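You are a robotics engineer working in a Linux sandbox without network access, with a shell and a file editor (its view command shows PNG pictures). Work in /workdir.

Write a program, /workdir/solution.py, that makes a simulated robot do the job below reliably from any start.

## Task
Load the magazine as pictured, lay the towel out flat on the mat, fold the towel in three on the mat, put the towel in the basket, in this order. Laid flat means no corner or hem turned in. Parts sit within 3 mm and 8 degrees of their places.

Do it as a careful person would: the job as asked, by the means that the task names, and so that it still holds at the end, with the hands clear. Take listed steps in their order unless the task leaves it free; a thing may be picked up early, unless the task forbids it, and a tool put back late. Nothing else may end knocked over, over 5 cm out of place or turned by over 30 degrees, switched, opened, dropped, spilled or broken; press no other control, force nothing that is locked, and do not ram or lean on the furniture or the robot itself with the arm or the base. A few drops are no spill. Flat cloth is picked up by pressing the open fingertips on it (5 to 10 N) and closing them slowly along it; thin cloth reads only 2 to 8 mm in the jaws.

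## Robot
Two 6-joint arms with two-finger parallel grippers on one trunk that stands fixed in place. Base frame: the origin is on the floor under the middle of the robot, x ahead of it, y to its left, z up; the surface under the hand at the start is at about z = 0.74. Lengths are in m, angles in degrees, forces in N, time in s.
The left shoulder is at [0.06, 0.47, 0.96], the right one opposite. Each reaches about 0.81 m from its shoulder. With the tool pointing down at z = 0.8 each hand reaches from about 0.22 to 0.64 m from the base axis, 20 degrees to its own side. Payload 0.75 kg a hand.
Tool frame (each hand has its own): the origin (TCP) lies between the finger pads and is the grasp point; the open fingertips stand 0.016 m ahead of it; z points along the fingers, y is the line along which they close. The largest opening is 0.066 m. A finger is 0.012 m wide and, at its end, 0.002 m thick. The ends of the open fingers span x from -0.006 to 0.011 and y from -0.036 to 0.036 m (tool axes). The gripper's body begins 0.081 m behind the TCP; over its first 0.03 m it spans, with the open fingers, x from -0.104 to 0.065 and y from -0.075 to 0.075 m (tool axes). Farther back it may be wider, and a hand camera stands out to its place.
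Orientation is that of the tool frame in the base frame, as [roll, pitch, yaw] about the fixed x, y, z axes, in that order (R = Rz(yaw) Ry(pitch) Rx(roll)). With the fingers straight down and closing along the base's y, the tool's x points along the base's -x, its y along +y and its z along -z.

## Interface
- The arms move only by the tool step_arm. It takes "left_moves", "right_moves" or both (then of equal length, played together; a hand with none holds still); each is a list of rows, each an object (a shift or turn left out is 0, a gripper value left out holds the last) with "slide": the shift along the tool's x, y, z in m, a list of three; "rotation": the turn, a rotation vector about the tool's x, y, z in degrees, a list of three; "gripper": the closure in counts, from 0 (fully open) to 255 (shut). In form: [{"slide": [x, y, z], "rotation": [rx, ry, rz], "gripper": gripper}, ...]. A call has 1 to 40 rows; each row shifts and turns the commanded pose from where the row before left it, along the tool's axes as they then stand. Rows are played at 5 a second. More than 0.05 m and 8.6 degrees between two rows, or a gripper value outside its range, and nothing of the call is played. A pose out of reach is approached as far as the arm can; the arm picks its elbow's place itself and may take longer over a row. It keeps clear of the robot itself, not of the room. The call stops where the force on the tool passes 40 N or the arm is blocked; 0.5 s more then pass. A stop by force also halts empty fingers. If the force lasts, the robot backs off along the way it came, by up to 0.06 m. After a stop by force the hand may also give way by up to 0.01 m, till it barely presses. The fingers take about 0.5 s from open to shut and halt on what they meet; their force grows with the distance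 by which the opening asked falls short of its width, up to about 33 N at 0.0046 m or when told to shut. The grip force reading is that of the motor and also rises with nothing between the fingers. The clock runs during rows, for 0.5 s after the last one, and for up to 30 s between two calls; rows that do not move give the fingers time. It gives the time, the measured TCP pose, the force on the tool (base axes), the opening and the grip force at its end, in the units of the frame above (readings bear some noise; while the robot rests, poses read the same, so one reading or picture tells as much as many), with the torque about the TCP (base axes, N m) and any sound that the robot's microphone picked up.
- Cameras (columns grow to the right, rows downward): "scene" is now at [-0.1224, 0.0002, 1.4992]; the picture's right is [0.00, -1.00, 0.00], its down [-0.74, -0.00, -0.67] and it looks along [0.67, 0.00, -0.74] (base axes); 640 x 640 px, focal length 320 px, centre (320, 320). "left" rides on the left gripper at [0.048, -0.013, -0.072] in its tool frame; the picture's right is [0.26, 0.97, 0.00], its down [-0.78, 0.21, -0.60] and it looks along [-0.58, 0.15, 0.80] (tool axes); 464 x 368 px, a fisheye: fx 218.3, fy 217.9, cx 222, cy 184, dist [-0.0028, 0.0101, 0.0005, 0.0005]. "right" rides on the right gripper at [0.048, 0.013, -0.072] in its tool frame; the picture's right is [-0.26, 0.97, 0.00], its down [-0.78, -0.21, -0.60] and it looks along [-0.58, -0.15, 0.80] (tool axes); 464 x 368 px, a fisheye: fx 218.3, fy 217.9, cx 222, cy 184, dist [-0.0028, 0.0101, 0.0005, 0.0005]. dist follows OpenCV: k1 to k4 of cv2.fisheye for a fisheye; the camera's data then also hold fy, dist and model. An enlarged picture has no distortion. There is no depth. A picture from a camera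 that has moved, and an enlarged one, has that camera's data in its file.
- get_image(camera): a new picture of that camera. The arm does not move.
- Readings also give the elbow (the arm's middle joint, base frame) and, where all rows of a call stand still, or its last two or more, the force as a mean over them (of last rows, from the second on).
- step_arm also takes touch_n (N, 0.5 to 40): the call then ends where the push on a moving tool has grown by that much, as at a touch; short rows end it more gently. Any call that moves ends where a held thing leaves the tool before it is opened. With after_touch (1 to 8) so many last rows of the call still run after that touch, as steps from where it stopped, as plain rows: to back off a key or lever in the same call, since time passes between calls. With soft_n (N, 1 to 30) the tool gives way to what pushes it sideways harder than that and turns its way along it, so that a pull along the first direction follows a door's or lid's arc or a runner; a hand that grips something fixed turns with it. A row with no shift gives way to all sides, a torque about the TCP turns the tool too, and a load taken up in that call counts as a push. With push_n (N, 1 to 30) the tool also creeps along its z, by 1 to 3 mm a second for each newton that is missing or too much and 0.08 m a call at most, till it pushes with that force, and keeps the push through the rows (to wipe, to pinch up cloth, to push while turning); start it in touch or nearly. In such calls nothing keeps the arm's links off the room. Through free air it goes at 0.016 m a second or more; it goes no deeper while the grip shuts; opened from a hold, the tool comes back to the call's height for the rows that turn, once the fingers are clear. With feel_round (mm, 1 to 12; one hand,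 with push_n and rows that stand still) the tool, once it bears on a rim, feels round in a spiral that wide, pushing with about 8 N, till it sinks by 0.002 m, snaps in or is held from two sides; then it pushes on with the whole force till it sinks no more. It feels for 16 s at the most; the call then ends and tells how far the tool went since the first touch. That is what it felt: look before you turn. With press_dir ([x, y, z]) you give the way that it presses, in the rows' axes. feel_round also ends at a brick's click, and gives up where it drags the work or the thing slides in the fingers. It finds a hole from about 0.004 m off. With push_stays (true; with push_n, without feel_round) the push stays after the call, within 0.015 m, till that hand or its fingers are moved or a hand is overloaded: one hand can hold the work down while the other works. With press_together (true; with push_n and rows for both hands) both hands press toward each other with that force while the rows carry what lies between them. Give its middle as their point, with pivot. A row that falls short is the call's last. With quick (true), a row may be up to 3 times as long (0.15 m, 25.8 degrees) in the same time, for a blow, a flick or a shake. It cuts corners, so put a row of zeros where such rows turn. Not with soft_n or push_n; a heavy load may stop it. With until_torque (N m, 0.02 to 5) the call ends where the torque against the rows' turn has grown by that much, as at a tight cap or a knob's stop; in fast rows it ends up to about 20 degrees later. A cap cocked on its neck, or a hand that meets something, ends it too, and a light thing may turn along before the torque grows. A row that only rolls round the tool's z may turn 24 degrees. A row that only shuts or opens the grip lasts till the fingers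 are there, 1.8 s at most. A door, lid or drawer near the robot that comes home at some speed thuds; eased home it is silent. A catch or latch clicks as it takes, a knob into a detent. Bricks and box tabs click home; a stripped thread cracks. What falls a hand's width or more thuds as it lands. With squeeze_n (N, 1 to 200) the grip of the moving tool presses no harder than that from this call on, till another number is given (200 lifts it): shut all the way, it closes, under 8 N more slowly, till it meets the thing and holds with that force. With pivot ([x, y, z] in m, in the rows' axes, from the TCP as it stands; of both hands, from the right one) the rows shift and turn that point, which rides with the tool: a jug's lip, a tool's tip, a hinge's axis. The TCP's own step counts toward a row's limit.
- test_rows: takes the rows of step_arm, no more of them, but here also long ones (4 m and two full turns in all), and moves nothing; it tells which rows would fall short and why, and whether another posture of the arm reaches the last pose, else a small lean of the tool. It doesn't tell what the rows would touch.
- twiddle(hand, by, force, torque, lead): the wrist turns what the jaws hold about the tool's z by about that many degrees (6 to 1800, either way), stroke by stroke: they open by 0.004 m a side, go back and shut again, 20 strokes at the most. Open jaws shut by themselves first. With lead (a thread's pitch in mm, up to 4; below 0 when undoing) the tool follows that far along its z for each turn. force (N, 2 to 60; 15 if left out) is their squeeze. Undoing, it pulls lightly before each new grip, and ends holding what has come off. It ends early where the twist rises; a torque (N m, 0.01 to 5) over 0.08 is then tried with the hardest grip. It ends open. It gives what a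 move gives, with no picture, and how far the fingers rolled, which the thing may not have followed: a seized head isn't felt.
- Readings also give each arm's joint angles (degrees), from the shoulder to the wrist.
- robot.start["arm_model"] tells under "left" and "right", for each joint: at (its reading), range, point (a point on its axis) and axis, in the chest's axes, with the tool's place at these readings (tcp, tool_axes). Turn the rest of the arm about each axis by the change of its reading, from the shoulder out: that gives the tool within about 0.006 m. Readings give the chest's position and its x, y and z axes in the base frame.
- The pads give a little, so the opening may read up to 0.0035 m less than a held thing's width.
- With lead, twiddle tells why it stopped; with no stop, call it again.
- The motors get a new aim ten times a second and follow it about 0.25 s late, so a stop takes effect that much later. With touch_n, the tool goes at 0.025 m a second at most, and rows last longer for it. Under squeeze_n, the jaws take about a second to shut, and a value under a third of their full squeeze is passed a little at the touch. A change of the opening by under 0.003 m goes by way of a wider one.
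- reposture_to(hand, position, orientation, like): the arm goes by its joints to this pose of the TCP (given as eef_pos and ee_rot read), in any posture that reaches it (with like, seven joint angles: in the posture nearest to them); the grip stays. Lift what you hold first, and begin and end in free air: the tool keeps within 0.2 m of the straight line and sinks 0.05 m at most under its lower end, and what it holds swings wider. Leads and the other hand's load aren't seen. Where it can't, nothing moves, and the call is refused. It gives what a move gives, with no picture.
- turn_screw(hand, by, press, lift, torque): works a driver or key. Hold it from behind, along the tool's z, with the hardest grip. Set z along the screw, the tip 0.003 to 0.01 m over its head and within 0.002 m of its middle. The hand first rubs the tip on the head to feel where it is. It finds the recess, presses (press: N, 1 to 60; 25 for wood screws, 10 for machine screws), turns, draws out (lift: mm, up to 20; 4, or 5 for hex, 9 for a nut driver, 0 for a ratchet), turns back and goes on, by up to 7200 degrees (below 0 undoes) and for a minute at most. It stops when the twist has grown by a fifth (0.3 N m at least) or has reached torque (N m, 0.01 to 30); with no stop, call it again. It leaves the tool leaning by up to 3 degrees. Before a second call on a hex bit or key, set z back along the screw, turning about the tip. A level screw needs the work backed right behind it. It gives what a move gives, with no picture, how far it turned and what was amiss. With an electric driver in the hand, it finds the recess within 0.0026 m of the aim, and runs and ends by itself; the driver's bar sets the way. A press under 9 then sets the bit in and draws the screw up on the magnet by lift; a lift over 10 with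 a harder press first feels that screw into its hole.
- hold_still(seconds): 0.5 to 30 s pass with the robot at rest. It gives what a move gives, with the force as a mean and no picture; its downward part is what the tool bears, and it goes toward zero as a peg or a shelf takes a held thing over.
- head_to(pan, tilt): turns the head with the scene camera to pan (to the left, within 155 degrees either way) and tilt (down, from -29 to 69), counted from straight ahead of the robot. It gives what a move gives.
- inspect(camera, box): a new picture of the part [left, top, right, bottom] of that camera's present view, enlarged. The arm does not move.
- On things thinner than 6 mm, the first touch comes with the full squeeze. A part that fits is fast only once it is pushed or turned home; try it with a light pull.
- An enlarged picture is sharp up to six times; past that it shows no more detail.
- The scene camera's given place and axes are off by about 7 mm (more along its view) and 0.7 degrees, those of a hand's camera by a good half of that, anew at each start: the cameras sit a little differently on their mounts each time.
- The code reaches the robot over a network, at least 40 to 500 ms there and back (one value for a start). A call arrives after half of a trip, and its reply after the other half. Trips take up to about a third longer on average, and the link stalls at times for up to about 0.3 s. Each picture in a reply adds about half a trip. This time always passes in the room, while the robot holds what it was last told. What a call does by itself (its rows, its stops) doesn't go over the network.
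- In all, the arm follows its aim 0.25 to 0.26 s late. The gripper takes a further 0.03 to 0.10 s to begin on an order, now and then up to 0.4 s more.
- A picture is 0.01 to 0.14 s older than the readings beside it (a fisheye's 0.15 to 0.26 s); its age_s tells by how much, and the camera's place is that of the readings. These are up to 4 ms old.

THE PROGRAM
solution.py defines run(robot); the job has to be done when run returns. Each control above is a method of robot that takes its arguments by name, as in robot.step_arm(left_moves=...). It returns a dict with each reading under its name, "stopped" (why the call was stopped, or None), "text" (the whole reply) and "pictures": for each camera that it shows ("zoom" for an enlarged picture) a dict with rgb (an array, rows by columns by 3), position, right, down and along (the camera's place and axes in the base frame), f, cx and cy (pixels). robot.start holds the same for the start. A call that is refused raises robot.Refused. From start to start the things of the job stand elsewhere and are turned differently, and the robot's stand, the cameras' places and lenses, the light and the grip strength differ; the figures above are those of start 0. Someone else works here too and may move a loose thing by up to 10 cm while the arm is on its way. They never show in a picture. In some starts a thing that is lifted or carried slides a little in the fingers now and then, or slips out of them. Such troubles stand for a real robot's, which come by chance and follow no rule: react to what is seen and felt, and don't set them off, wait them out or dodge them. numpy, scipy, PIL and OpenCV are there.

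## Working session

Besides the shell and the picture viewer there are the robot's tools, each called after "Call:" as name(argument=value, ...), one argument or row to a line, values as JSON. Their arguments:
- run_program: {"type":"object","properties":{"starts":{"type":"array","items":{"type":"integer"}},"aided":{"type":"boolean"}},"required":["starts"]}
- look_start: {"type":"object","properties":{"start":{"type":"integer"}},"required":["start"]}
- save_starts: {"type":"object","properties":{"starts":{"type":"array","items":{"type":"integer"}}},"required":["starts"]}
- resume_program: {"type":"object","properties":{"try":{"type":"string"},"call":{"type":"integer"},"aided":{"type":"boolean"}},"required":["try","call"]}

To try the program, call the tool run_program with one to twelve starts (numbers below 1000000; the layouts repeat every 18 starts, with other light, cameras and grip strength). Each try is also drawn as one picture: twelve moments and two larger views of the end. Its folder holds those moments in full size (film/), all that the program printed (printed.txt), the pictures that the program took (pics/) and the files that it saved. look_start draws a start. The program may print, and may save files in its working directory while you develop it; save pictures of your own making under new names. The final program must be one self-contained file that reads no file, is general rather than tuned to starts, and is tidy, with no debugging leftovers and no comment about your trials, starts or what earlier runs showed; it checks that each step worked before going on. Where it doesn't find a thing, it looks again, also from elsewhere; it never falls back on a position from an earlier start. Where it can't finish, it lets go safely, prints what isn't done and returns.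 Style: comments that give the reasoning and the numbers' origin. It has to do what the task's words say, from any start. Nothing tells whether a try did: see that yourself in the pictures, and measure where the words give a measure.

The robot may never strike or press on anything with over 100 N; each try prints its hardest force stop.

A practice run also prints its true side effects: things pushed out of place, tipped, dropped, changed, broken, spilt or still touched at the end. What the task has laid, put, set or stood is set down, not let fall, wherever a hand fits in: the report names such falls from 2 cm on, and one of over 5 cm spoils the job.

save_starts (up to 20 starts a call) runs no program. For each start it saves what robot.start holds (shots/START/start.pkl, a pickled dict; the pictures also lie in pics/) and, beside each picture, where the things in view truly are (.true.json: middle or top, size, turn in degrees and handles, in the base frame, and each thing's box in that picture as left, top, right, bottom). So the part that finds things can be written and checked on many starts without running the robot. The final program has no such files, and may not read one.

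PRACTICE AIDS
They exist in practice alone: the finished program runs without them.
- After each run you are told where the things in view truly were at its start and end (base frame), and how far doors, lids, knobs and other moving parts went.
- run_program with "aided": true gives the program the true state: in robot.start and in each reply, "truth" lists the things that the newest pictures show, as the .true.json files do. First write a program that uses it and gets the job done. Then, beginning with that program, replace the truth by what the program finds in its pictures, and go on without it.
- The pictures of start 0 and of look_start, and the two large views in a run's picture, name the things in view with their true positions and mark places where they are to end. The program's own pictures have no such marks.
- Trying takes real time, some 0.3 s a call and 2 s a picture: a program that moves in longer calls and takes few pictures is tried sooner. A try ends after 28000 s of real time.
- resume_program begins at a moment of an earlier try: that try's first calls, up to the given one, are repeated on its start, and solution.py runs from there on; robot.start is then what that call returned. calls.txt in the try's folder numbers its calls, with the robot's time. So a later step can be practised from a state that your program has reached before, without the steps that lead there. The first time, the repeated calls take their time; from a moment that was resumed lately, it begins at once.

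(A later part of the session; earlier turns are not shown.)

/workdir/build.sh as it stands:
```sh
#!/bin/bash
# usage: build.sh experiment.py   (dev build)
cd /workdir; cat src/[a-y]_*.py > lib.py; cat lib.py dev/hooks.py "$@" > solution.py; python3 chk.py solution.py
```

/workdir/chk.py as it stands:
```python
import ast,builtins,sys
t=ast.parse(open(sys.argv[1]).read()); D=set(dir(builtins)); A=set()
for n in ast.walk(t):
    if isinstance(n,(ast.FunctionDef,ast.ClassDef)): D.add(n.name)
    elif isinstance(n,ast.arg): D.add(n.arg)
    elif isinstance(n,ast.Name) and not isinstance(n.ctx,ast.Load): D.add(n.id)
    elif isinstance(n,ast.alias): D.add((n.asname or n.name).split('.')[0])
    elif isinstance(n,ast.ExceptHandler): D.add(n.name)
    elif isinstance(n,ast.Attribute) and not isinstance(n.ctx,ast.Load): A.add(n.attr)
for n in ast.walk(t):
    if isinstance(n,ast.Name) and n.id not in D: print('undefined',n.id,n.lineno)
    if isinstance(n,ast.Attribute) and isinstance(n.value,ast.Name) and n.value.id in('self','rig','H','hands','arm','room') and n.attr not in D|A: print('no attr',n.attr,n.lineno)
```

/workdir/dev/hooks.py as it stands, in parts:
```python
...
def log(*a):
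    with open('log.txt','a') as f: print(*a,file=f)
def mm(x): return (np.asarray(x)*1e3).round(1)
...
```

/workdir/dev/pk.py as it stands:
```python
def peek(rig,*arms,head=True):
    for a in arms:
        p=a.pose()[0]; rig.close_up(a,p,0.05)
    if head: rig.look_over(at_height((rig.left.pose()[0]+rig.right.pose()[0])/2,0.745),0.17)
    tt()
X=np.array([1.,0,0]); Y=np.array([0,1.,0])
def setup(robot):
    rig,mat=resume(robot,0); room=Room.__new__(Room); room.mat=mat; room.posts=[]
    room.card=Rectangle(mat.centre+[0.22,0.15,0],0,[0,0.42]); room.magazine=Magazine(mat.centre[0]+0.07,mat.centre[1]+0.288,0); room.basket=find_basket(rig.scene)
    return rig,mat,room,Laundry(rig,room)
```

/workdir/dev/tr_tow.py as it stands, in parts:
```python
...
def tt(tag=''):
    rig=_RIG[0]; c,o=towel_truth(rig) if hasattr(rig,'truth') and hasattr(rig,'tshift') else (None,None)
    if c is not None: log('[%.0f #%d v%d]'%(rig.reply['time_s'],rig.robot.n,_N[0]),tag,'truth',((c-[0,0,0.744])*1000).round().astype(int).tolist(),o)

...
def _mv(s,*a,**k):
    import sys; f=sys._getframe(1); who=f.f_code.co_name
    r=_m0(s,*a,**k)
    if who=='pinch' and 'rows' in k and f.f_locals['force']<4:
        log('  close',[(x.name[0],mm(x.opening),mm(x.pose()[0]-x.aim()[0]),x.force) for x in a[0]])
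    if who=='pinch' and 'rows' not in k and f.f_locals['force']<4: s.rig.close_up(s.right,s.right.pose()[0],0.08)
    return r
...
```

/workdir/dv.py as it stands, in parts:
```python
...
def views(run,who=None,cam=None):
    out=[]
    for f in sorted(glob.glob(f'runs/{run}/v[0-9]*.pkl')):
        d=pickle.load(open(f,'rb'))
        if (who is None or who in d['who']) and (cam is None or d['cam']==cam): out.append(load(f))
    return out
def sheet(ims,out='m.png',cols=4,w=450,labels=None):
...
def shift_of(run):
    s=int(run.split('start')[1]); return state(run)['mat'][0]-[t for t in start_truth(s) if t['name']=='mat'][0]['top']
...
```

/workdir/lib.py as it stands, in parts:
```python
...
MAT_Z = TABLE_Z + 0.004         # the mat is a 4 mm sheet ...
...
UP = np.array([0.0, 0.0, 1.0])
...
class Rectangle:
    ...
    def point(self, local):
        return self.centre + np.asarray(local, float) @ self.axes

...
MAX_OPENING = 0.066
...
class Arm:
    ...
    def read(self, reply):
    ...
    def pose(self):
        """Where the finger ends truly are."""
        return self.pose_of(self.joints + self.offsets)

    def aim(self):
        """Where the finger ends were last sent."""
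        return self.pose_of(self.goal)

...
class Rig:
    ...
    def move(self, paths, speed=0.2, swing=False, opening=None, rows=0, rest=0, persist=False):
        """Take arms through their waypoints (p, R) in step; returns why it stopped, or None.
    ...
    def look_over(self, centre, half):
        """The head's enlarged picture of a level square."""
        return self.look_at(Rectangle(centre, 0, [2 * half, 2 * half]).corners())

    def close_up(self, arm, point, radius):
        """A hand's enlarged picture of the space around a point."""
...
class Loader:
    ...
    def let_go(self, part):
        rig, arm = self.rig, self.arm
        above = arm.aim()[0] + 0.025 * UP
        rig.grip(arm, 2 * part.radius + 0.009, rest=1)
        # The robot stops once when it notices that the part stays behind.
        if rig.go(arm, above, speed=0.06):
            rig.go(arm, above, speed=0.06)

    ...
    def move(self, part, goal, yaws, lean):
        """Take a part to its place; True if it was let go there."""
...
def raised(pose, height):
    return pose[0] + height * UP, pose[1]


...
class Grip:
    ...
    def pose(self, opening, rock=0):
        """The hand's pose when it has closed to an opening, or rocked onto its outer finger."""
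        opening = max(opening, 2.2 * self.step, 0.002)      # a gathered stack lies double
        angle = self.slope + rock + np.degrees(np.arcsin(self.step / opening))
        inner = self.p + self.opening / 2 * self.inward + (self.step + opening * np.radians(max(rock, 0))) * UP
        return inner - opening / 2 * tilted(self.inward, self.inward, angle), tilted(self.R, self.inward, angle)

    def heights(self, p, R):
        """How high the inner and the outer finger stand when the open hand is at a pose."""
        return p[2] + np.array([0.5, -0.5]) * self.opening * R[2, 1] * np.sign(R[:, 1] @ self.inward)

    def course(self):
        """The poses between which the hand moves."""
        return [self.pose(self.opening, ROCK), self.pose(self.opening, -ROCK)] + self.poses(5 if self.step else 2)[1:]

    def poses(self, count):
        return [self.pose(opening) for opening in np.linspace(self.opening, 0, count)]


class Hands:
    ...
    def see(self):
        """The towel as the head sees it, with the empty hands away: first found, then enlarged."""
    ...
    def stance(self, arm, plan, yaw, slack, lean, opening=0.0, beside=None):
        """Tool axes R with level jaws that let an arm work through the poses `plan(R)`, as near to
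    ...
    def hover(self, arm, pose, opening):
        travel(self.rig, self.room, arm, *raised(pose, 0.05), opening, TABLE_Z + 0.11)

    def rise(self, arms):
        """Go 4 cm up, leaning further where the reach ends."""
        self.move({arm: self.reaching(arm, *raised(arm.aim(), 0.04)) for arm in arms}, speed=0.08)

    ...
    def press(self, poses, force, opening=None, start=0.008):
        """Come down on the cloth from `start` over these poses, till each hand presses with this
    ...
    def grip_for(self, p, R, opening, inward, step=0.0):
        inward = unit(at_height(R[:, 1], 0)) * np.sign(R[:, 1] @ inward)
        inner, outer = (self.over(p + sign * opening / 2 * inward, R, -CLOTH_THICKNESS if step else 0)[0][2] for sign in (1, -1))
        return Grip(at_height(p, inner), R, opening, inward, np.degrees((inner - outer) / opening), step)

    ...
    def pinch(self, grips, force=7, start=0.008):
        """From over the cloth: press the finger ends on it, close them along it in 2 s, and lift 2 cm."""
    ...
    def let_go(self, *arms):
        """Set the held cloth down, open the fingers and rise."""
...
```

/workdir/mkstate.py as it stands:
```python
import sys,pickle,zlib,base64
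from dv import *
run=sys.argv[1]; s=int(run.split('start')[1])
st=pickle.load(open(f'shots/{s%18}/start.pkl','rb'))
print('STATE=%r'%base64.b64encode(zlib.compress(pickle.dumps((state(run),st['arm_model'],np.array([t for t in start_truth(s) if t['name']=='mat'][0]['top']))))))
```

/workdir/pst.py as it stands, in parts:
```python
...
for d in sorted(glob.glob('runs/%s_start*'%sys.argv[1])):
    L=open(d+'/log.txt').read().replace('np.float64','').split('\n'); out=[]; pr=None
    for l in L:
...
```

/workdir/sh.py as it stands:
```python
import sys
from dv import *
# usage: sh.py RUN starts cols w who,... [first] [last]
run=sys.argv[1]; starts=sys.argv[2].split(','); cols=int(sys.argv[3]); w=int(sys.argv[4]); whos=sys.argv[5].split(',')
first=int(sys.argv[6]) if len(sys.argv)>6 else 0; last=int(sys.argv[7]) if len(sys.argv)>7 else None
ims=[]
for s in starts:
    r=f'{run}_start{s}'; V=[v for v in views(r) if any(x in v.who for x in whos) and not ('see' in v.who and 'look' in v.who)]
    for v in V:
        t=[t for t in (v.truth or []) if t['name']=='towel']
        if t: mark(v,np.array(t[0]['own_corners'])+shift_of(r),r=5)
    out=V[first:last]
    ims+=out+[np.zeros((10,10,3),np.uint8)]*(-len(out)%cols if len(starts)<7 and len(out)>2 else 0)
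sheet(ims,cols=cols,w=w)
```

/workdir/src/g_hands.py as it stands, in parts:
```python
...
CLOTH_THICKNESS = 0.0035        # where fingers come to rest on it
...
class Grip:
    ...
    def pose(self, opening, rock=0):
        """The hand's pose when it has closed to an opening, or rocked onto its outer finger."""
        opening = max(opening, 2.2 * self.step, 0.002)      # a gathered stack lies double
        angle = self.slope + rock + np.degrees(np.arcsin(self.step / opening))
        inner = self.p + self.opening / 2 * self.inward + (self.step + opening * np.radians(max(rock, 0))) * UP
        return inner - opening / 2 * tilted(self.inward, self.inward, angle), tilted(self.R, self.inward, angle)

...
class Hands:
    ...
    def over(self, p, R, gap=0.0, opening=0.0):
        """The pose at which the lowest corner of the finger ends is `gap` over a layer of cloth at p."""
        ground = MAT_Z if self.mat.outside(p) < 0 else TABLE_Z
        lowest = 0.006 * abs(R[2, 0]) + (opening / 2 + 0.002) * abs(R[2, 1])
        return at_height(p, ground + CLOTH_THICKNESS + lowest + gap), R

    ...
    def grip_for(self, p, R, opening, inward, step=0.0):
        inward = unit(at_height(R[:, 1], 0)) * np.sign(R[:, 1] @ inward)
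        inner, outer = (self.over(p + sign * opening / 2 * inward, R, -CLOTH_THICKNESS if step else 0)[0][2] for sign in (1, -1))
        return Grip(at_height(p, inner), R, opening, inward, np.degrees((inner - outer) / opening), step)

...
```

```bash
cd /workdir && ls runs/041_start2/ | grep -v pkl; ls runs/041_start2/film | tail -4; python3 - <<'E'
from dv import *
ims=[]
for s in (2,4,9,12):
    V=views('041_start%d'%s); 
    W=[v for v in V if 'see' in v.who and 'look' not in v.who][-2:]
    X=[v for v in V if '_mv' in v.who or 'pinch' in v.who][-1:]
    ims+=[W[0]]+(X or [W[0]])+[W[1]]
sheet(ims,cols=3,w=480)
E
for s in 2 4 9 12; do grep -A12 "STEP stow" runs/041_start$s/log.txt | grep -E "close|pinch|stopped" | sed 's/array//g; s/np.float64//g' | cut -c1-150; done
```

```text
calls.txt
film
film.png
log.txt
pics
printed.txt
solution.py
08_213s.png
09_277s.png
10_335s.png
11_378s.png
  close [('r', (65.6), ([ 0.9, -1.1,  3.2]), ([2.3, 2.2, 6. ]))]
  close [('r', (37.8), ([ 1.4, -1.2,  3.5]), ([1. , 1. , 4.9]))]
  close [('r', (17.8), ([ 0.5, -1.2,  2.7]), ([ 2.5, -0.4,  4.2]))]
  close [('r', (3.0), ([ 0.1, -1.1,  2.6]), ([2. , 0.4, 5.6]))]
[354 #206 v45] pinch right at [ 359.  -307.3] close 96 lean 7 open 64 -> 3.0 slope 0.0
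  close [('r', (65.9), ([-0.9, -1. ,  2.6]), ([-3.2, -4.2,  9.7]))]
  close [('r', (39.0), ([ 1.9, -1.8,  4.1]), ([ 5.9,  8.5, -2.6]))]
  close [('r', (18.7), ([ 2.1, -0.4,  4.3]), ([ 7.9,  8. , -5.7]))]
  close [('r', (5.1), ([2.7, 1.1, 7.7]), ([ 2.6,  2. , -4.4]))]
[360 #194 v46] pinch right at [418.  -89.6] close 88 lean 15 open 64 -> 5.1 slope -2.8
  close [('r', (65.8), ([2.5, 1.5, 3.9]), ([ 2.6,  5.4, 10.1]))]
  close [('r', (40.8), ([ 3.5, -0.4,  5.2]), ([ 2.9,  1.4, -0.5]))]
  close [('r', (18.7), ([2.7, 1.1, 5.3]), ([0.6, 0.2, 1.9]))]
  close [('r', (6.5), ([2.7, 0.9, 5.8]), ([ 1. ,  2. , -0.6]))]
[452 #262 v53] pinch right at [ 364.5 -163. ] close 90 lean 11 open 64 -> 4.9 slope -1.4
  close [('r', (66.0), ([-0.2, -0.5,  3.2]), ([ 0.5,  3.8, 15.6]))]
  close [('r', (38.4), ([ 2.2, -1.4,  5.2]), ([ 6.8,  5.8, -0.5]))]
  close [('r', (19.6), ([2.1, 0.1, 6.1]), ([3.1, 3.1, 0.4]))]
  close [('r', (8.6), ([ 1.6, -0.6,  5.2]), ([ 3.1,  4.2, -3.2]))]
[318 #173 v43] pinch right at [ 431.9 -164.4] close 88 lean 15 open 64 -> 8.2 slope -2.6
```

View /workdir/m.png

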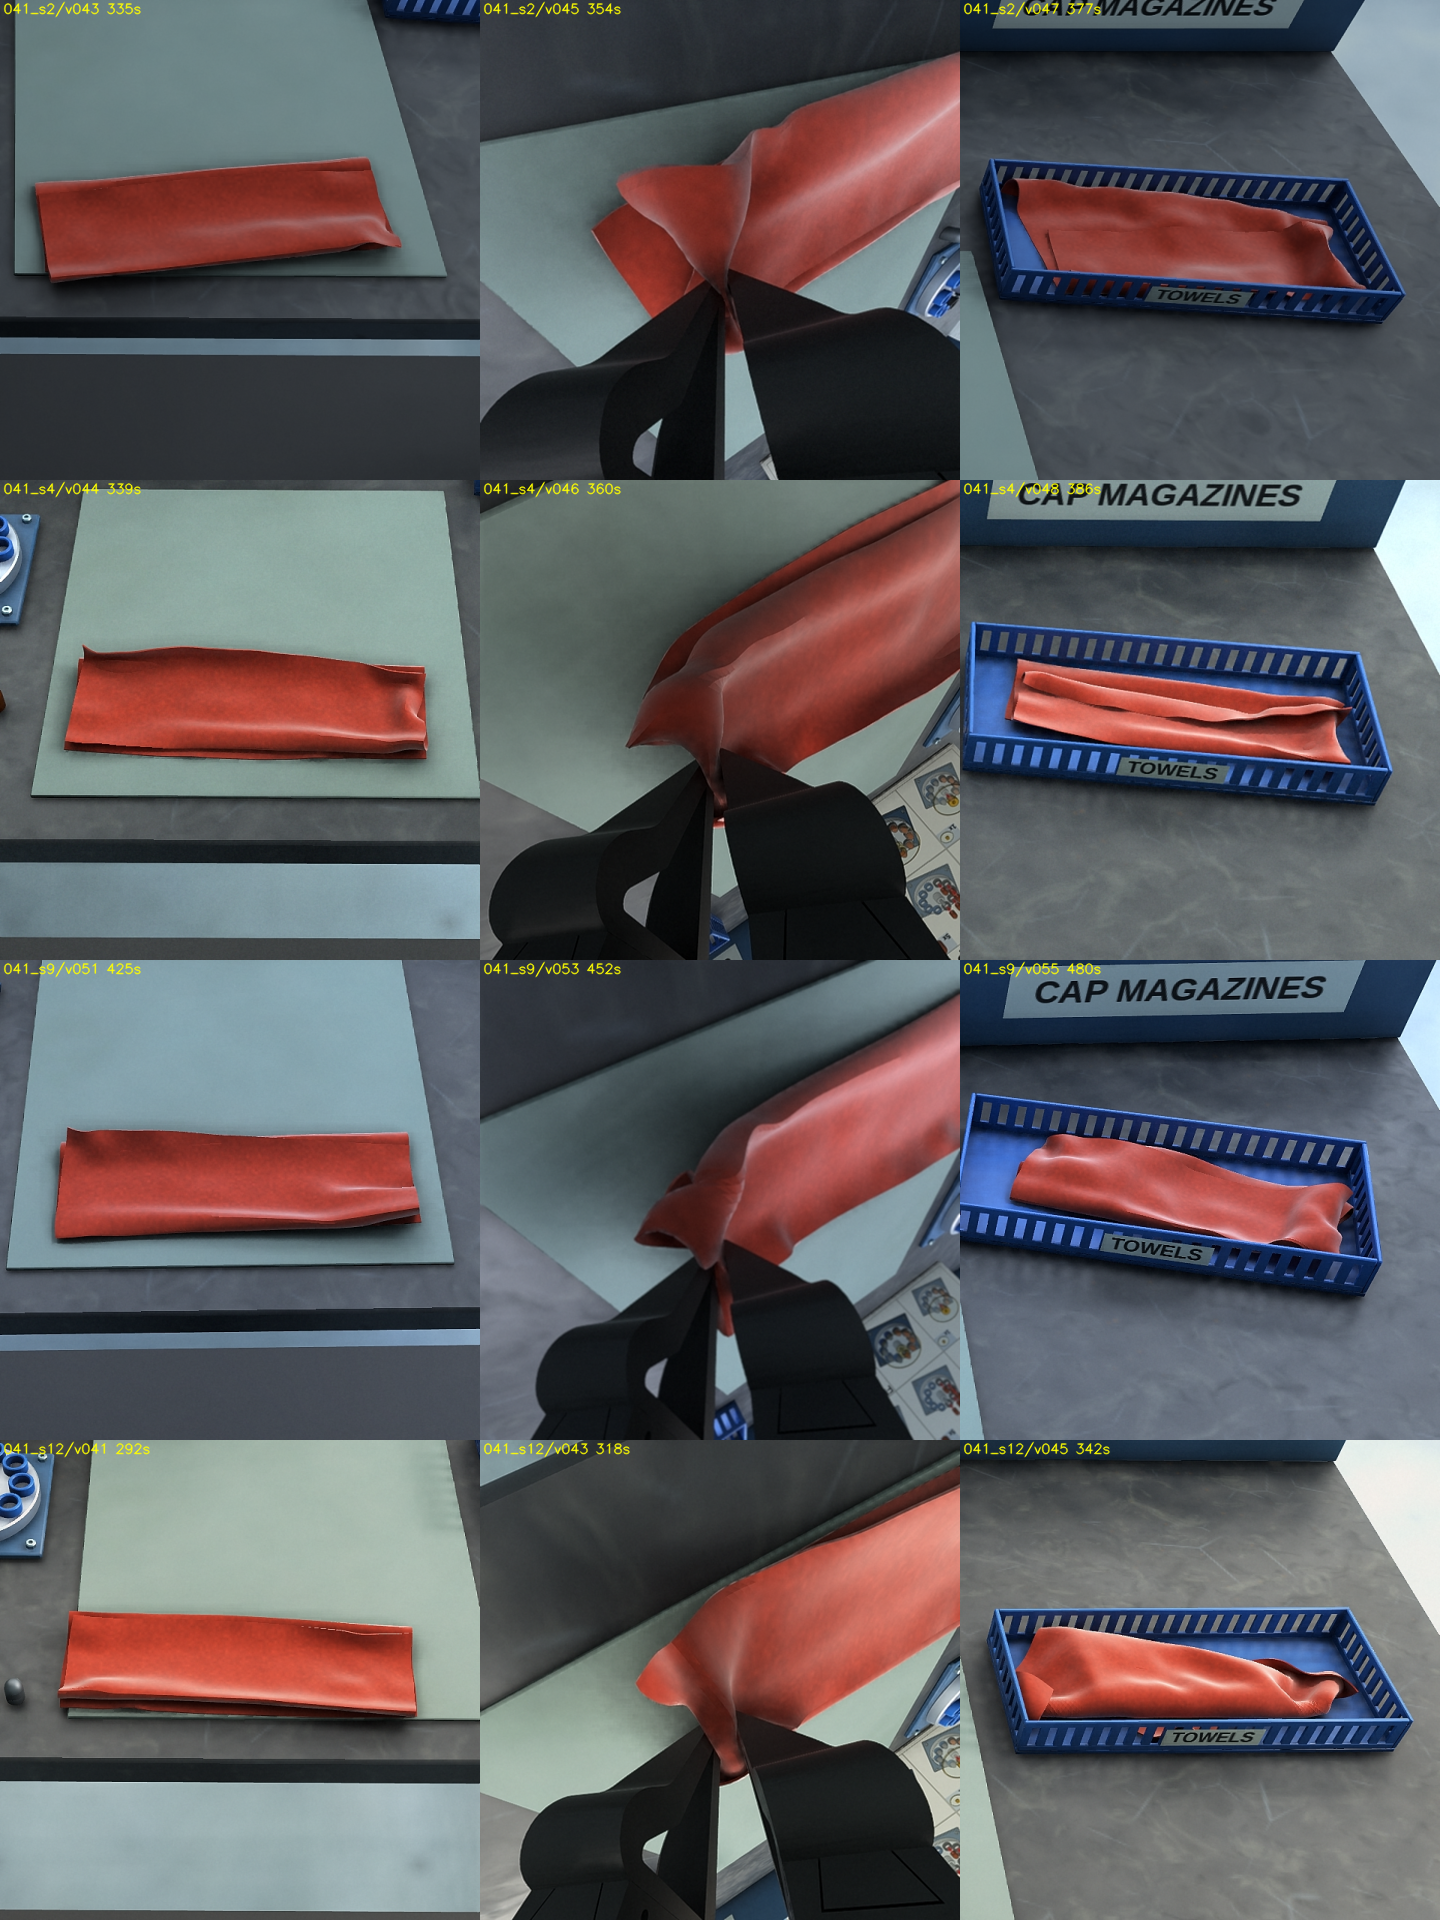

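```bash
cd /workdir && python3 - <<'E'
from dv import *
for s in (2,4,9,12):
    r='041_start%d'%s; V=views(r); print(s)
    for v in V[-6:]:
        t=[t for t in (v.truth or []) if t['name']=='towel']
        if t and 'look' not in v.who: print(' ',v.n,v.who[-3:-1],((np.array(t[0]['own_corners'])+shift_of(r)-[0,0,.744])*1e3).round().astype(int).tolist(),(v.poses['right'][0]*1e3-[0,0,744]).round(1))
E
for s in 2 4 9 12; do grep -A3 "STEP stow" runs/041_start$s/log.txt | grep -E "press" | sed 's/array//g; s/np.float64//g' | cut -c1-150; done; grep -n "" runs/041_start2/calls.txt | sed -n 190,208p | cut -c1-100
```

```text
2
  43 ['look_over', 'look_at'] [[299, -35, 1], [325, -327, 3], [394, -323, 13], [369, -31, 11]] [ 220.7 -572.2  337.7]
  44 ['look_over', 'look_at'] [[299, -35, 1], [325, -327, 3], [394, -323, 13], [369, -31, 11]] [ 358.6 -307.8   60.2]
  45 ['_mv', 'close_up'] [[299, -35, 1], [326, -327, 7], [378, -299, 21], [373, -44, 12]] [ 356.5 -288.6   30.7]
  47 ['look_over', 'look_at'] [[740, -415, 2], [618, -660, 1], [665, -718, 7], [681, -447, 5]] [ 222.4 -573.4  340.4]
4
  44 ['look_over', 'look_at'] [[464, 175, 35], [381, 185, 1], [374, -111, 1], [450, -115, 16]] [ 219.9 -568.8  337.5]
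  45 ['look_over', 'look_at'] [[464, 175, 35], [381, 185, 1], [374, -111, 1], [450, -115, 16]] [416.8 -86.9  57.6]
  46 ['_mv', 'close_up'] [[464, 175, 35], [381, 185, 1], [385, -87, 19], [429, -93, 44]] [418.3 -70.1  27.4]
  48 ['look_over', 'look_at'] [[788, -245, 16], [757, -227, 1], [690, -510, 1], [745, -527, 26]] [ 220.5 -571.2  337.5]
9
  51 ['look_over', 'look_at'] [[415, 106, 23], [401, -186, 9], [330, -188, 1], [324, 110, 1]] [ 220.3 -568.9  336.7]
  52 ['look_over', 'look_at'] [[415, 106, 23], [401, -186, 9], [330, -188, 1], [324, 110, 1]] [ 365.2 -161.9   59.1]
  53 ['_mv', 'close_up'] [[413, 99, 18], [389, -162, 43], [337, -155, 33], [323, 105, 1]] [ 366.  -141.6   29.2]
  55 ['look_over', 'look_at'] [[828, -317, 1], [717, -558, 27], [672, -535, 7], [743, -319, 1]] [ 221.6 -571.3  337.8]
12
  41 ['look_over', 'look_at'] [[479, 102, 24], [399, 109, 0], [391, -186, 1], [465, -188, 19]] [ 222.1 -572.1  335.9]
  42 ['look_over', 'look_at'] [[479, 102, 24], [399, 109, 0], [391, -186, 1], [465, -188, 19]] [ 432.1 -165.1   57.5]
  43 ['_mv', 'close_up'] [[478, 94, 20], [398, 105, 1], [399, -147, 1], [441, -175, 39]] [ 433.5 -146.2   26.6]
  45 ['look_over', 'look_at'] [[715, -362, 6], [660, -329, 22], [609, -435, 32], [667, -620, 16]] [ 222.2 -571.4  335.8]
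[344 #199 v44] press [('r', (2.1), (3.2), (6.0))]
[350 #187 v45] press [('r', (-0.2), (2.6), (9.8))]
[436 #255 v52] press [('r', (-1.6), (4.9), (13.3))]
[303 #166 v42] press [('r', (-1.3), (4.8), (16.4))]
190:190 334.7 s step_arm
191:191 334.8 s get_image
192:192 335.0 s inspect
193:193 337.8 s step_arm
194:194 339.2 s step_arm
195:195 339.3 s inspect
196:196 340.7 s step_arm
197:197 341.7 s step_arm
198:198 342.8 s step_arm
199:199 343.8 s step_arm
200:200 345.4 s step_arm
201:201 346.5 s step_arm
202:202 348.5 s step_arm
203:203 351.4 s step_arm
204:204 353.1 s step_arm
205:205 354.3 s step_arm
206:206 354.4 s inspect
207:207 355.9 s step_arm
208:208 363.1 s step_arm
```

```bash
cd /workdir && python3 mkstate.py 041_start12 > dev/st.py && cat > dev/e29.py <<'E'
def trial(H,step,force,out=0.006,u=-0.008):
    self=H; rig=H.rig; cloth=H.see()
    arm, box = self.right, cloth.box()
    across, opening = box.axes[1], 0.064
    edge = box.point([u, -box.size[1] / 2])
    def grip(R): return self.grip_for(edge + (opening / 2 - out) * across, R, opening, across, step)
    R = self.stance(arm, lambda R: grip(R).course() + [raised(grip(R).pose(0), 0.1)], box.yaw, 0, 24, opening / 2)
    self.hover(arm, grip(R).pose(opening), MAX_OPENING)
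    self.pinch({arm: grip(R)}, force); tt('lift2')
    p,Q=arm.aim()
    self.move({arm:(p+0.01*across+0.04*UP,Q)},{arm:(p+0.04*across+0.08*UP,Q)},speed=0.08,rest=1); rig.look_over(edge+0.06*across,0.13); rig.close_up(arm,edge+0.03*across,0.1); tt('lift10')
    self.move({arm:(p+0.01*across+0.04*UP,Q)},{arm:(p-0.005*across+0.01*UP,Q)},{arm:(p-0.015*across,Q)},speed=0.08); self.let_go(arm)
def main(robot):
    rig,mat,room,H=setup(robot)
    for k in range(3): trial(H,0.0065,7)
    H.see()
E
sed -i "s/f.f_locals\['force'\]<4/any(g.step for g in f.f_locals['grips'].values())/g" dev/tr_tow.py; ./build.sh dev/st.py dev/tr_tow.py dev/pk.py dev/e29.py
```

```text
(no output)
```

Call:
resume_program(
  try="041_start12",
  call=159,
  aided=true,
)

```text
start 12: the program ran to its end; ended at 312 s after 18 calls; force stops 1, the hardest at 40 N; side effects: mg towel is still touched; picture: runs/044_start12/film.png
truly, at the start (base frame, m): plain weld tip middle [0.592, 0.374, 0.751], turned -171.0 degrees; plain weld tip middle [0.618, 0.328, 0.751], turned 44.0 degrees; plain weld tip middle [0.461, 0.468, 0.751], turned 170.0 degrees; plain weld tip middle [0.562, 0.465, 0.751], turned 171.0 degrees; plain weld tip middle [0.515, 0.436, 0.751], turned 6.0 degrees; coated weld tip middle [0.436, 0.27, 0.751], turned 121.0 degrees; coated weld tip middle [0.478, 0.231, 0.751], turned -17.0 degrees; coated weld tip middle [0.412, 0.15, 0.751], turned -105.0 degrees; coated weld tip middle [0.428, 0.228, 0.751], turned -52.0 degrees; coated weld tip middle [0.45, 0.352, 0.751], turned -47.0 degrees; magazine cover middle [0.699, 0.447, 0.75], turned -59.0 degrees; towel middle [0.484, -0.377, 0.758], its own corners [[0.477, -0.354, 0.741], [0.525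, -0.459, 0.741], [0.521, -0.489, 0.747], [0.403, -0.283, 0.741]], 32% lying open; mat top [0.57, -0.075, 0.744], turned -90.0 degrees; basket top [0.686, -0.462, 0.744], turned -89.0 degrees
truly, at the end (base frame, m): plain weld tip middle [0.592, 0.374, 0.751], turned -171.0 degrees; plain weld tip middle [0.618, 0.328, 0.751], turned 44.0 degrees; plain weld tip middle [0.461, 0.468, 0.751], turned 170.0 degrees; plain weld tip middle [0.562, 0.465, 0.751], turned 171.0 degrees; plain weld tip middle [0.515, 0.436, 0.751], turned 6.0 degrees; coated weld tip middle [0.436, 0.27, 0.751], turned 121.0 degrees; coated weld tip middle [0.478, 0.231, 0.751], turned -17.0 degrees; coated weld tip middle [0.412, 0.15, 0.751], turned -105.0 degrees; coated weld tip middle [0.428, 0.228, 0.751], turned -52.0 degrees; coated weld tip middle [0.45, 0.352, 0.751], turned -47.0 degrees; magazine cover middle [0.699, 0.447, 0.75], turned -59.0 degrees; towel middle [0.439, -0.041, 0.749], its own corners [[0.48, 0.093, 0.766], [0.4, 0.111, 0.744], [0.394, -0.184, 0.745], [0.462, -0.188, 0.762]], 33% lying open; mat top [0.57, -0.075, 0.744], turned -90.0 degrees; basket top [0.686, -0.462, 0.744], turned -89.0 degrees; basket middle [0.686, -0.462, 0.76], turned -89.0 degrees
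EXC Trouble('a move was cut short (stopped in row 5 (right hand): the force on the tool passed its limit at 40 N (the readings are from after the stop); the commanded pose is now the measured one)') ['trial', 'g', 'pinch', '_mv', 'move']
wall 22
```

```bash
cd /workdir; cut -c1-150 runs/044_start12/log.txt | sed 's/array//g; s/np.float64//g' | grep -v see; python3 sh.py 044 12 4 400 see,trial,_mv
```

```text
[296 #5 v3]  truth [[479, 102, 24], [399, 109, 0], [391, -186, 1], [465, -188, 19]] 0.33
[307 #11 v3] press [('r', (-3.9), (7.5), (16.8))]
  close [('r', (66.0), ([0.7, 1.6, 6. ]), ([-13.7, -11.7,  11.9]))]
  [311] {'stopped': 'stopped in row 5 (right hand): the force on the tool passed its limit at 40 N (the readings are from after the stop); the command
Traceback (most recent call last):
  File "solution.py", line 2219, in run
    try: main(robot)
         ~~~~^^^^^^^
  File "solution.py", line 2319, in main
    for k in range(3): trial(H,0.0065,7)
                       ~~~~~^^^^^^^^^^^^
  File "solution.py", line 2313, in trial
    self.pinch({arm: grip(R)}, force); tt('lift2')
    ~~~~~~~~~~^^^^^^^^^^^^^^^^^^^^^^^
  File "solution.py", line 2188, in g
    r=f(s,*a,**k); log('[%.0f #%d v%d]'%(_RIG[0].reply['time_s'],_RIG[0].robot.n,_N[0]),name,fmt(s,a,r)); return r
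  File "solution.py", line 1758, in pinch
    self.move(*map(stage, shares), opening=opening * shares[-1], rows=1, rest=2)
    ~~~~~~~~~^^^^^^^^^^^^^^^^^^^^^^^^^^^^^^^^^^^^^^^^^^^^^^^^^^^^^^^^^^^^^^^^^^^
  File "solution.py", line 2289, in _mv
    r=_m0(s,*a,**k)
  File "solution.py", line 1687, in move
    raise Trouble("a move was cut short (%s)" % reason)
<run_path>.Trouble: a move was cut short (stopped in row 5 (right hand): the force on the tool passed its limit at 40 N (the readings are from after t
```

```bash
cd /workdir && cat runs/044_start12/calls.txt | tail -8; cat runs/044_start12/printed.txt | head; ls runs/044_start12/film; grep -h -B1 -A1 "passed its limit" runs/03[0-9]_start*/log.txt | sed 's/array//g; s/np.float64//g' | cut -c1-170 | head -20
```

```text
170 303.9 s step_arm
171 305.0 s step_arm
172 306.1 s step_arm
173 307.2 s step_arm
174 308.6 s step_arm
175 309.6 s step_arm
176 311.2 s step_arm
177 312.1 s reposture_to
EXC Trouble('a move was cut short (stopped in row 5 (right hand): the force on the tool passed its limit at 40 N (the readings are from after the stop); the commanded pose is now the measured one)') ['trial', 'g', 'pinch', '_mv', 'move']
wall 22
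00_0s.png
01_19s.png
02_45s.png
03_66s.png
04_87s.png
05_119s.png
06_141s.png
07_180s.png
08_213s.png
09_252s.png
10_296s.png
11_312s.png
[458 #215 v48] press [('r', (-2.9), (5.9), (15.4))]
  [460] {'stopped': 'stopped in row 4 (right hand): the force on the tool passed its limit at 45 N (the readings are from after the stop); the commanded pose is now the m
Traceback (most recent call last):
--
    raise Trouble("a move was cut short (%s)" % reason)
<run_path>.Trouble: a move was cut short (stopped in row 4 (right hand): the force on the tool passed its limit at 45 N (the readings are from after the stop); the comman

--
[524 #305 v59] press [('r', (0.4), (3.3), (17.3))]
  [526] {'stopped': 'stopped in row 4 (right hand): the force on the tool passed its limit at 55 N (the readings are from after the stop); the commanded pose is now the m
Traceback (most recent call last):
--
    raise Trouble("a move was cut short (%s)" % reason)
<run_path>.Trouble: a move was cut short (stopped in row 4 (right hand): the force on the tool passed its limit at 55 N (the readings are from after the stop); the comman

--
[731 #414 v85] press [('l', (-2.9), (3.0), (19.2))]
  [736] {'stopped': 'stopped in row 5 (left hand): the force on the tool passed its limit at 40 N (the readings are from after the stop); the commanded pose is now the me
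TROUBLE Trouble('a move was cut short (stopped in row 5 (left hand): the force on the tool passed its limit at 40 N (the readings are from after the stop); the commanded 
[751 #424 v87]  truth [[318, 84, -3], [283, -191, 9], [558, -191, 1], [534, 41, 6]] 0.86
```

View /workdir/runs/044_start12/film.png

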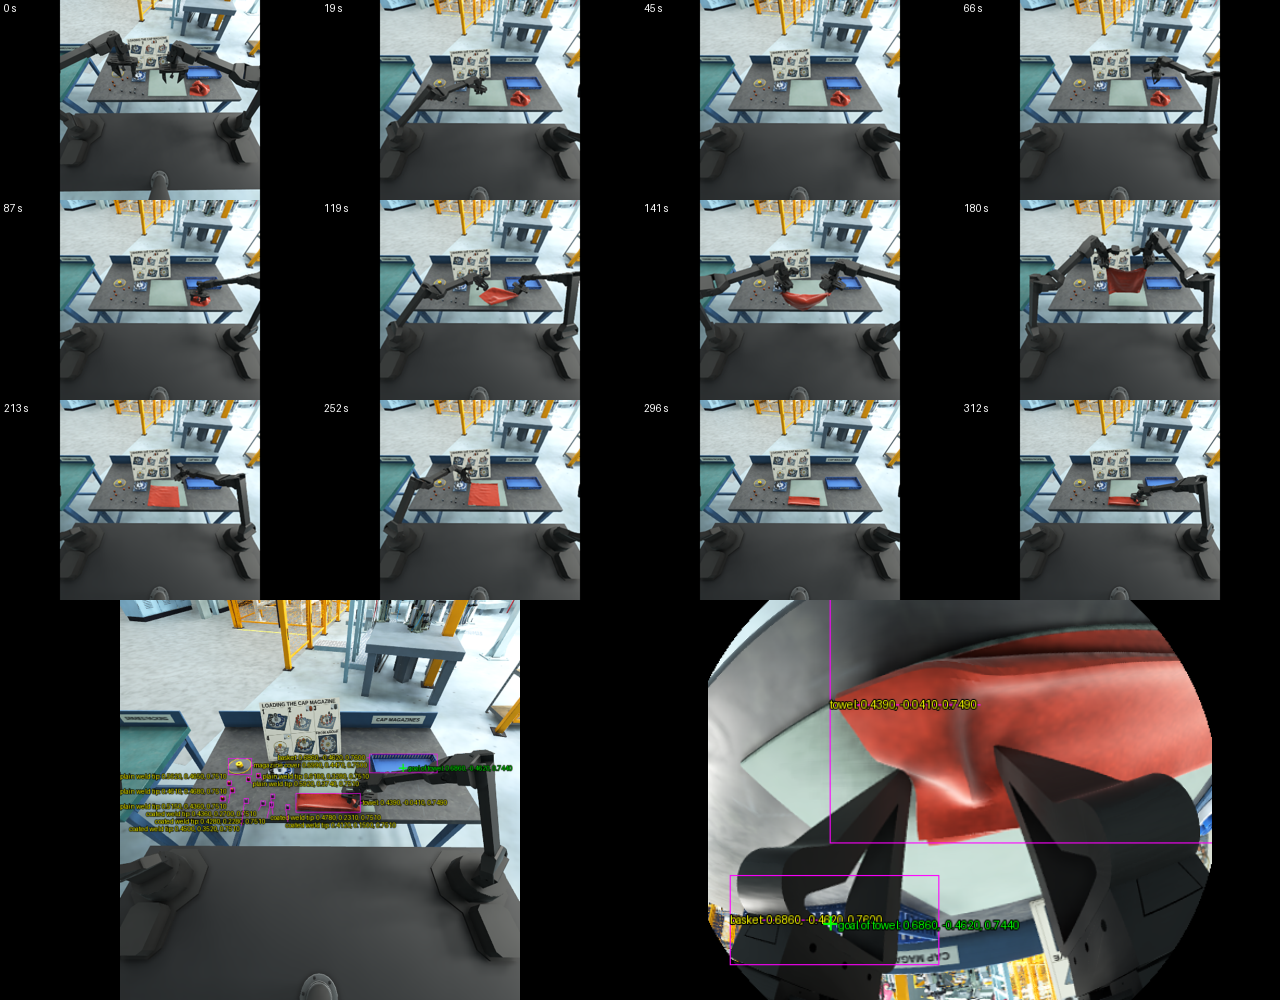

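```bash
cd /workdir && cat > dev/e29.py <<'E'
def main(robot):
    rig,mat,room,H=setup(robot); self=H; cloth=H.see()
    arm, box = self.right, cloth.box()
    across, opening = box.axes[1], 0.064
    for tag,u,out in (('edge',-0.008,0.008),('mat',0.12,0.008)):
        edge = box.point([u, -box.size[1] / 2])
        def grip(R): return self.grip_for(edge + (opening / 2 - out) * across, R, opening, across, 0.0001)
        R = self.stance(arm, lambda R: grip(R).course() + [raised(grip(R).pose(0), 0.1)], box.yaw, 0, 24, opening / 2)
        g=grip(R); self.hover(arm, g.pose(opening), MAX_OPENING)
        for rock in (12,-3):
            for force in (3,8):
                h=self.press({arm:g.pose(opening,rock)},force,opening,start=0.012)
                log('M',tag,rock,force,'inner,outer',mm(g.heights(*arm.pose())-MAT_Z),'lowest',mm(g.p[2]-MAT_Z),arm.force,mm(arm.opening))
        H.rise([arm])
E
./build.sh dev/st.py dev/tr_tow.py dev/pk.py dev/e29.py
```

```text
(no output)
```

Call:
resume_program(
  try="041_start12",
  call=159,
  aided=true,
)

```text
start 12: the program ran to its end; ended at 352 s after 54 calls; force stops 0; side effects: none; picture: runs/045_start12/film.png
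truly, at the start (base frame, m): plain weld tip middle [0.592, 0.374, 0.751], turned -171.0 degrees; plain weld tip middle [0.618, 0.328, 0.751], turned 44.0 degrees; plain weld tip middle [0.461, 0.468, 0.751], turned 170.0 degrees; plain weld tip middle [0.562, 0.465, 0.751], turned 171.0 degrees; plain weld tip middle [0.515, 0.436, 0.751], turned 6.0 degrees; coated weld tip middle [0.436, 0.27, 0.751], turned 121.0 degrees; coated weld tip middle [0.478, 0.231, 0.751], turned -17.0 degrees; coated weld tip middle [0.412, 0.15, 0.751], turned -105.0 degrees; coated weld tip middle [0.428, 0.228, 0.751], turned -52.0 degrees; coated weld tip middle [0.45, 0.352, 0.751], turned -47.0 degrees; magazine cover middle [0.699, 0.447, 0.75], turned -59.0 degrees; towel middle [0.484, -0.377, 0.758], its own corners [[0.477, -0.354, 0.741], [0.525, -0.459, 0.741], [0.521, -0.489, 0.747], [0.403, -0.283, 0.741]], 32% lying open; mat top [0.57, -0.075, 0.744], turned -90.0 degrees; basket top [0.686, -0.462, 0.744], turned -89.0 degrees
truly, at the end (base frame, m): plain weld tip middle [0.592, 0.374, 0.751], turned -171.0 degrees; plain weld tip middle [0.618, 0.328, 0.751], turned 44.0 degrees; plain weld tip middle [0.461, 0.468, 0.751], turned 170.0 degrees; plain weld tip middle [0.562, 0.465, 0.751], turned 171.0 degrees; plain weld tip middle [0.515, 0.436, 0.751], turned 6.0 degrees; coated weld tip middle [0.436, 0.27, 0.751], turned 121.0 degrees; coated weld tip middle [0.478, 0.231, 0.751], turned -17.0 degrees; coated weld tip middle [0.412, 0.15, 0.751], turned -105.0 degrees; coated weld tip middle [0.428, 0.228, 0.751], turned -52.0 degrees; coated weld tip middle [0.45, 0.352, 0.751], turned -47.0 degrees; magazine cover middle [0.699, 0.447, 0.75], turned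 -59.0 degrees; towel middle [0.439, -0.037, 0.749], its own corners [[0.48, 0.104, 0.768], [0.4, 0.111, 0.744], [0.392, -0.184, 0.745], [0.467, -0.186, 0.763]], 33% lying open; mat top [0.57, -0.075, 0.744], turned -90.0 degrees; basket middle [0.686, -0.462, 0.76], turned -89.0 degrees; leaflet middle [0.861, 0.098, 0.873], turned -81.0 degrees
wall 41
```

```bash
cd /workdir; cut -c1-150 runs/045_start12/log.txt | sed 's/array//g; s/np.float64//g' | grep -v see
```

```text
[296 #5 v3]  truth [[479, 102, 24], [399, 109, 0], [391, -186, 1], [465, -188, 19]] 0.33
[308 #12 v3] press [('r', (-1.3), (4.6), (10.6))]
M edge 12 3 inner,outer [19.   5.4] lowest 2.4 [-4.5 -2.6 10.6] 65.6
[312 #16 v3] press [('r', (-3.4), (5.9), (15.8))]
M edge 12 8 inner,outer [18.9  5.4] lowest 2.4 [-8.8 -4.  15.8] 66.0
[317 #20 v3] press [('r', (1.5), (3.5), (8.3))]
M edge -3 3 inner,outer [ 7.2 10.8] lowest 2.4 [-7.2 -7.7  8.3] 65.2
[322 #25 v3] press [('r', (-4.4), (8.9), (13.9))]
M edge -3 8 inner,outer [6.6 9.2] lowest 2.4 [-9.1 -9.7 13.9] 64.8
[333 #34 v3] press [('r', (-0.2), (4.2), (8.8))]
M mat 12 3 inner,outer [18.9  5.6] lowest 2.4 [-9.2 -5.1  8.8] 65.8
[338 #39 v3] press [('r', (-6.7), (10.2), (17.4))]
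M mat 12 8 inner,outer [18.8  5.3] lowest 2.4 [-22.4 -12.6  17.4] 66.0
[345 #45 v3] press [('r', (-1.6), (5.3), (9.1))]
M mat -3 3 inner,outer [5.  8.4] lowest 2.4 [-12.4  -9.7   9.1] 64.8
[350 #50 v3] press [('r', (-7.1), (10.4), (13.4))]
M mat -3 8 inner,outer [5.  8.2] lowest 2.4 [-9.7 -6.1 13.4] 64.4
```

```bash
cd /workdir && python3 - <<'E'
p='src/g_hands.py'; s=open(p).read()
s=s.replace("""        opening = max(opening, 2.2 * self.step, 0.002)      # a gathered stack lies double
        angle = self.slope + rock + np.degrees(np.arcsin(self.step / opening))
        inner = self.p + self.opening / 2 * self.inward + (self.step + opening * np.radians(max(rock, 0))) * UP
""","""        angle = self.slope + rock + np.degrees(self.step / max(opening, 0.014))     # a gathered stack is that thick
        inner = self.p + self.opening / 2 * self.inward + (self.step + opening * np.radians(max(rock, 0))) * UP
        opening = max(opening, 0.002)
""").replace("self.over(p + sign * opening / 2 * inward, R, -CLOTH_THICKNESS if step else 0)[0][2]","self.over(p + sign * opening / 2 * inward, R)[0][2]")
open(p,'w').write(s)
E
cat > dev/e29.py <<'E'
def trial(H,step,force,out=0.006,u=-0.008):
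    self=H; rig=H.rig; cloth=H.see()
    arm, box = self.right, cloth.box()
    across, opening = box.axes[1], 0.064
    edge = box.point([u, -box.size[1] / 2])
    def grip(R): return self.grip_for(edge + (opening / 2 - out) * across, R, opening, across, step)
    R = self.stance(arm, lambda R: grip(R).course() + [raised(grip(R).pose(0), 0.1)], box.yaw, 0, 24, opening / 2)
    self.hover(arm, grip(R).pose(opening), MAX_OPENING)
    self.pinch({arm: grip(R)}, force); tt('lift2')
    p,Q=arm.aim()
    self.move({arm:(p+0.01*across+0.04*UP,Q)},{arm:(p+0.04*across+0.08*UP,Q)},speed=0.08,rest=1); rig.look_over(edge+0.06*across,0.13); rig.close_up(arm,edge+0.03*across,0.1); tt('lift10')
    self.move({arm:(p+0.01*across+0.04*UP,Q)},{arm:(p-0.005*across+0.01*UP,Q)},{arm:(p-0.015*across,Q)},speed=0.08); self.let_go(arm)
def main(robot):
    rig,mat,room,H=setup(robot)
    for k in range(3): trial(H,0.002,6)
    H.see()
E
./build.sh dev/st.py dev/tr_tow.py dev/pk.py dev/e29.py
```

```text
(no output)
```

Call:
resume_program(
  try="041_start12",
  call=159,
  aided=true,
)

```text
start 12: the program ran to its end; ended at 402 s after 80 calls; force stops 0; side effects: none; picture: runs/046_start12/film.png
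truly, at the start (base frame, m): plain weld tip middle [0.592, 0.374, 0.751], turned -171.0 degrees; plain weld tip middle [0.618, 0.328, 0.751], turned 44.0 degrees; plain weld tip middle [0.461, 0.468, 0.751], turned 170.0 degrees; plain weld tip middle [0.562, 0.465, 0.751], turned 171.0 degrees; plain weld tip middle [0.515, 0.436, 0.751], turned 6.0 degrees; coated weld tip middle [0.436, 0.27, 0.751], turned 121.0 degrees; coated weld tip middle [0.478, 0.231, 0.751], turned -17.0 degrees; coated weld tip middle [0.412, 0.15, 0.751], turned -105.0 degrees; coated weld tip middle [0.428, 0.228, 0.751], turned -52.0 degrees; coated weld tip middle [0.45, 0.352, 0.751], turned -47.0 degrees; magazine cover middle [0.699, 0.447, 0.75], turned -59.0 degrees; towel middle [0.484, -0.377, 0.758], its own corners [[0.477, -0.354, 0.741], [0.525, -0.459, 0.741], [0.521, -0.489, 0.747], [0.403, -0.283, 0.741]], 32% lying open; mat top [0.57, -0.075, 0.744], turned -90.0 degrees; basket top [0.686, -0.462, 0.744], turned -89.0 degrees
truly, at the end (base frame, m): plain weld tip middle [0.592, 0.374, 0.751], turned -171.0 degrees; plain weld tip middle [0.618, 0.328, 0.751], turned 44.0 degrees; plain weld tip middle [0.461, 0.468, 0.751], turned 170.0 degrees; plain weld tip middle [0.562, 0.465, 0.751], turned 171.0 degrees; plain weld tip middle [0.515, 0.436, 0.751], turned 6.0 degrees; coated weld tip middle [0.436, 0.27, 0.751], turned 121.0 degrees; coated weld tip middle [0.478, 0.231, 0.751], turned -17.0 degrees; coated weld tip middle [0.412, 0.15, 0.751], turned -105.0 degrees; coated weld tip middle [0.428, 0.228, 0.751], turned -52.0 degrees; coated weld tip middle [0.45, 0.352, 0.751], turned -47.0 degrees; magazine cover middle [0.699, 0.447, 0.75], turned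 -59.0 degrees; towel middle [0.437, -0.044, 0.749], its own corners [[0.481, 0.086, 0.767], [0.401, 0.109, 0.744], [0.39, -0.17, 0.745], [0.452, -0.194, 0.746]], 32% lying open; mat top [0.57, -0.075, 0.744], turned -90.0 degrees; basket top [0.686, -0.462, 0.744], turned -89.0 degrees
wall 127
```

```bash
cd /workdir; cut -c1-150 runs/046_start12/log.txt | sed 's/array//g; s/np.float64//g' | grep -v see; python3 sh.py 046 12 4 400 see,trial,_mv
```

```text
[296 #5 v3]  truth [[479, 102, 24], [399, 109, 0], [391, -186, 1], [465, -188, 19]] 0.33
[307 #11 v3] press [('r', (-6.5), (6.2), (16.0))]
  close [('r', (65.4), ([2.2, 2.2, 5.8]), ([ 6.5,  9.9, -3.2]))]
  close [('r', (37.6), ([3.3, 1.2, 5.7]), ([-5.9, -9.6,  8.2]))]
  close [('r', (19.2), ([ 4.1, -1.9,  5.7]), ([4.6, 3.3, 6.6]))]
  close [('r', (7.4), ([ 4.6, -3.2,  5.2]), ([ -8.3, -13.9,   9.9]))]
[316 #18 v4] pinch right at [ 432.1 -164.4] close 88 lean 24 open 64 -> 6.4 slope -0.2
[316 #18 v4] lift2 truth [[479, 98, 25], [399, 109, 0], [405, -155, 18], [456, -154, 47]] 0.29
[319 #21 v6] lift10 truth [[479, 97, 25], [399, 109, 0], [406, -116, 98], [459, -116, 130]] 0.25
[331 #29 v8]  truth [[480, 97, 24], [399, 109, 0], [400, -180, 1], [461, -186, 15]] 0.33
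[342 #35 v8] press [('r', (-7.3), (5.8), (19.4))]
  close [('r', (65.6), ([1.1, 2.1, 6.5]), ([ 6.5,  8.8, -3.9]))]
  close [('r', (37.6), ([3.2, 1.3, 6.4]), ([-5.2, -6.3, 10.3]))]
  close [('r', (16.8), ([3.4, 0.8, 6.4]), ([3.5, 3. , 3.2]))]
  close [('r', (8.8), ([ 4.9, -3. ,  6.2]), ([ -7.7, -14.4,  11.7]))]
[351 #42 v9] pinch right at [ 431.4 -161.3] close 87 lean 24 open 64 -> 7.6 slope -0.1
[351 #42 v9] lift2 truth [[480, 96, 24], [399, 109, 0], [395, -139, 24], [458, -146, 31]] 0.29
[354 #45 v11] lift10 truth [[480, 96, 23], [399, 109, 0], [395, -102, 104], [456, -109, 110]] 0.24
[366 #53 v13]  truth [[480, 88, 23], [399, 109, 0], [393, -180, 1], [456, -190, 4]] 0.33
[377 #59 v13] press [('r', (-6.7), (5.4), (18.5))]
  close [('r', (66.0), ([1.3, 1.9, 5.9]), ([ 6.9, 10.6, -3.9]))]
  close [('r', (38.0), ([ 2.8, -1. ,  5.3]), ([ -7.8, -11.9,  10.9]))]
  close [('r', (19.2), ([2.5, 1. , 5.4]), ([5.3, 4.9, 5.1]))]
  close [('r', (5.0), ([ 3. , -1.7,  5.1]), ([ -8.9, -14.4,   8.8]))]
[386 #66 v14] pinch right at [ 426.5 -162.1] close 86 lean 24 open 64 -> 4.4 slope 0.4
[386 #66 v14] lift2 truth [[480, 88, 23], [399, 109, 0], [394, -140, 20], [454, -148, 28]] 0.28
[389 #69 v16] lift10 truth [[479, 88, 23], [399, 109, 0], [394, -101, 96], [456, -110, 105]] 0.24
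[401 #77 v18]  truth [[480, 84, 23], [400, 107, 0], [389, -172, 1], [451, -196, 2]] 0.32
```

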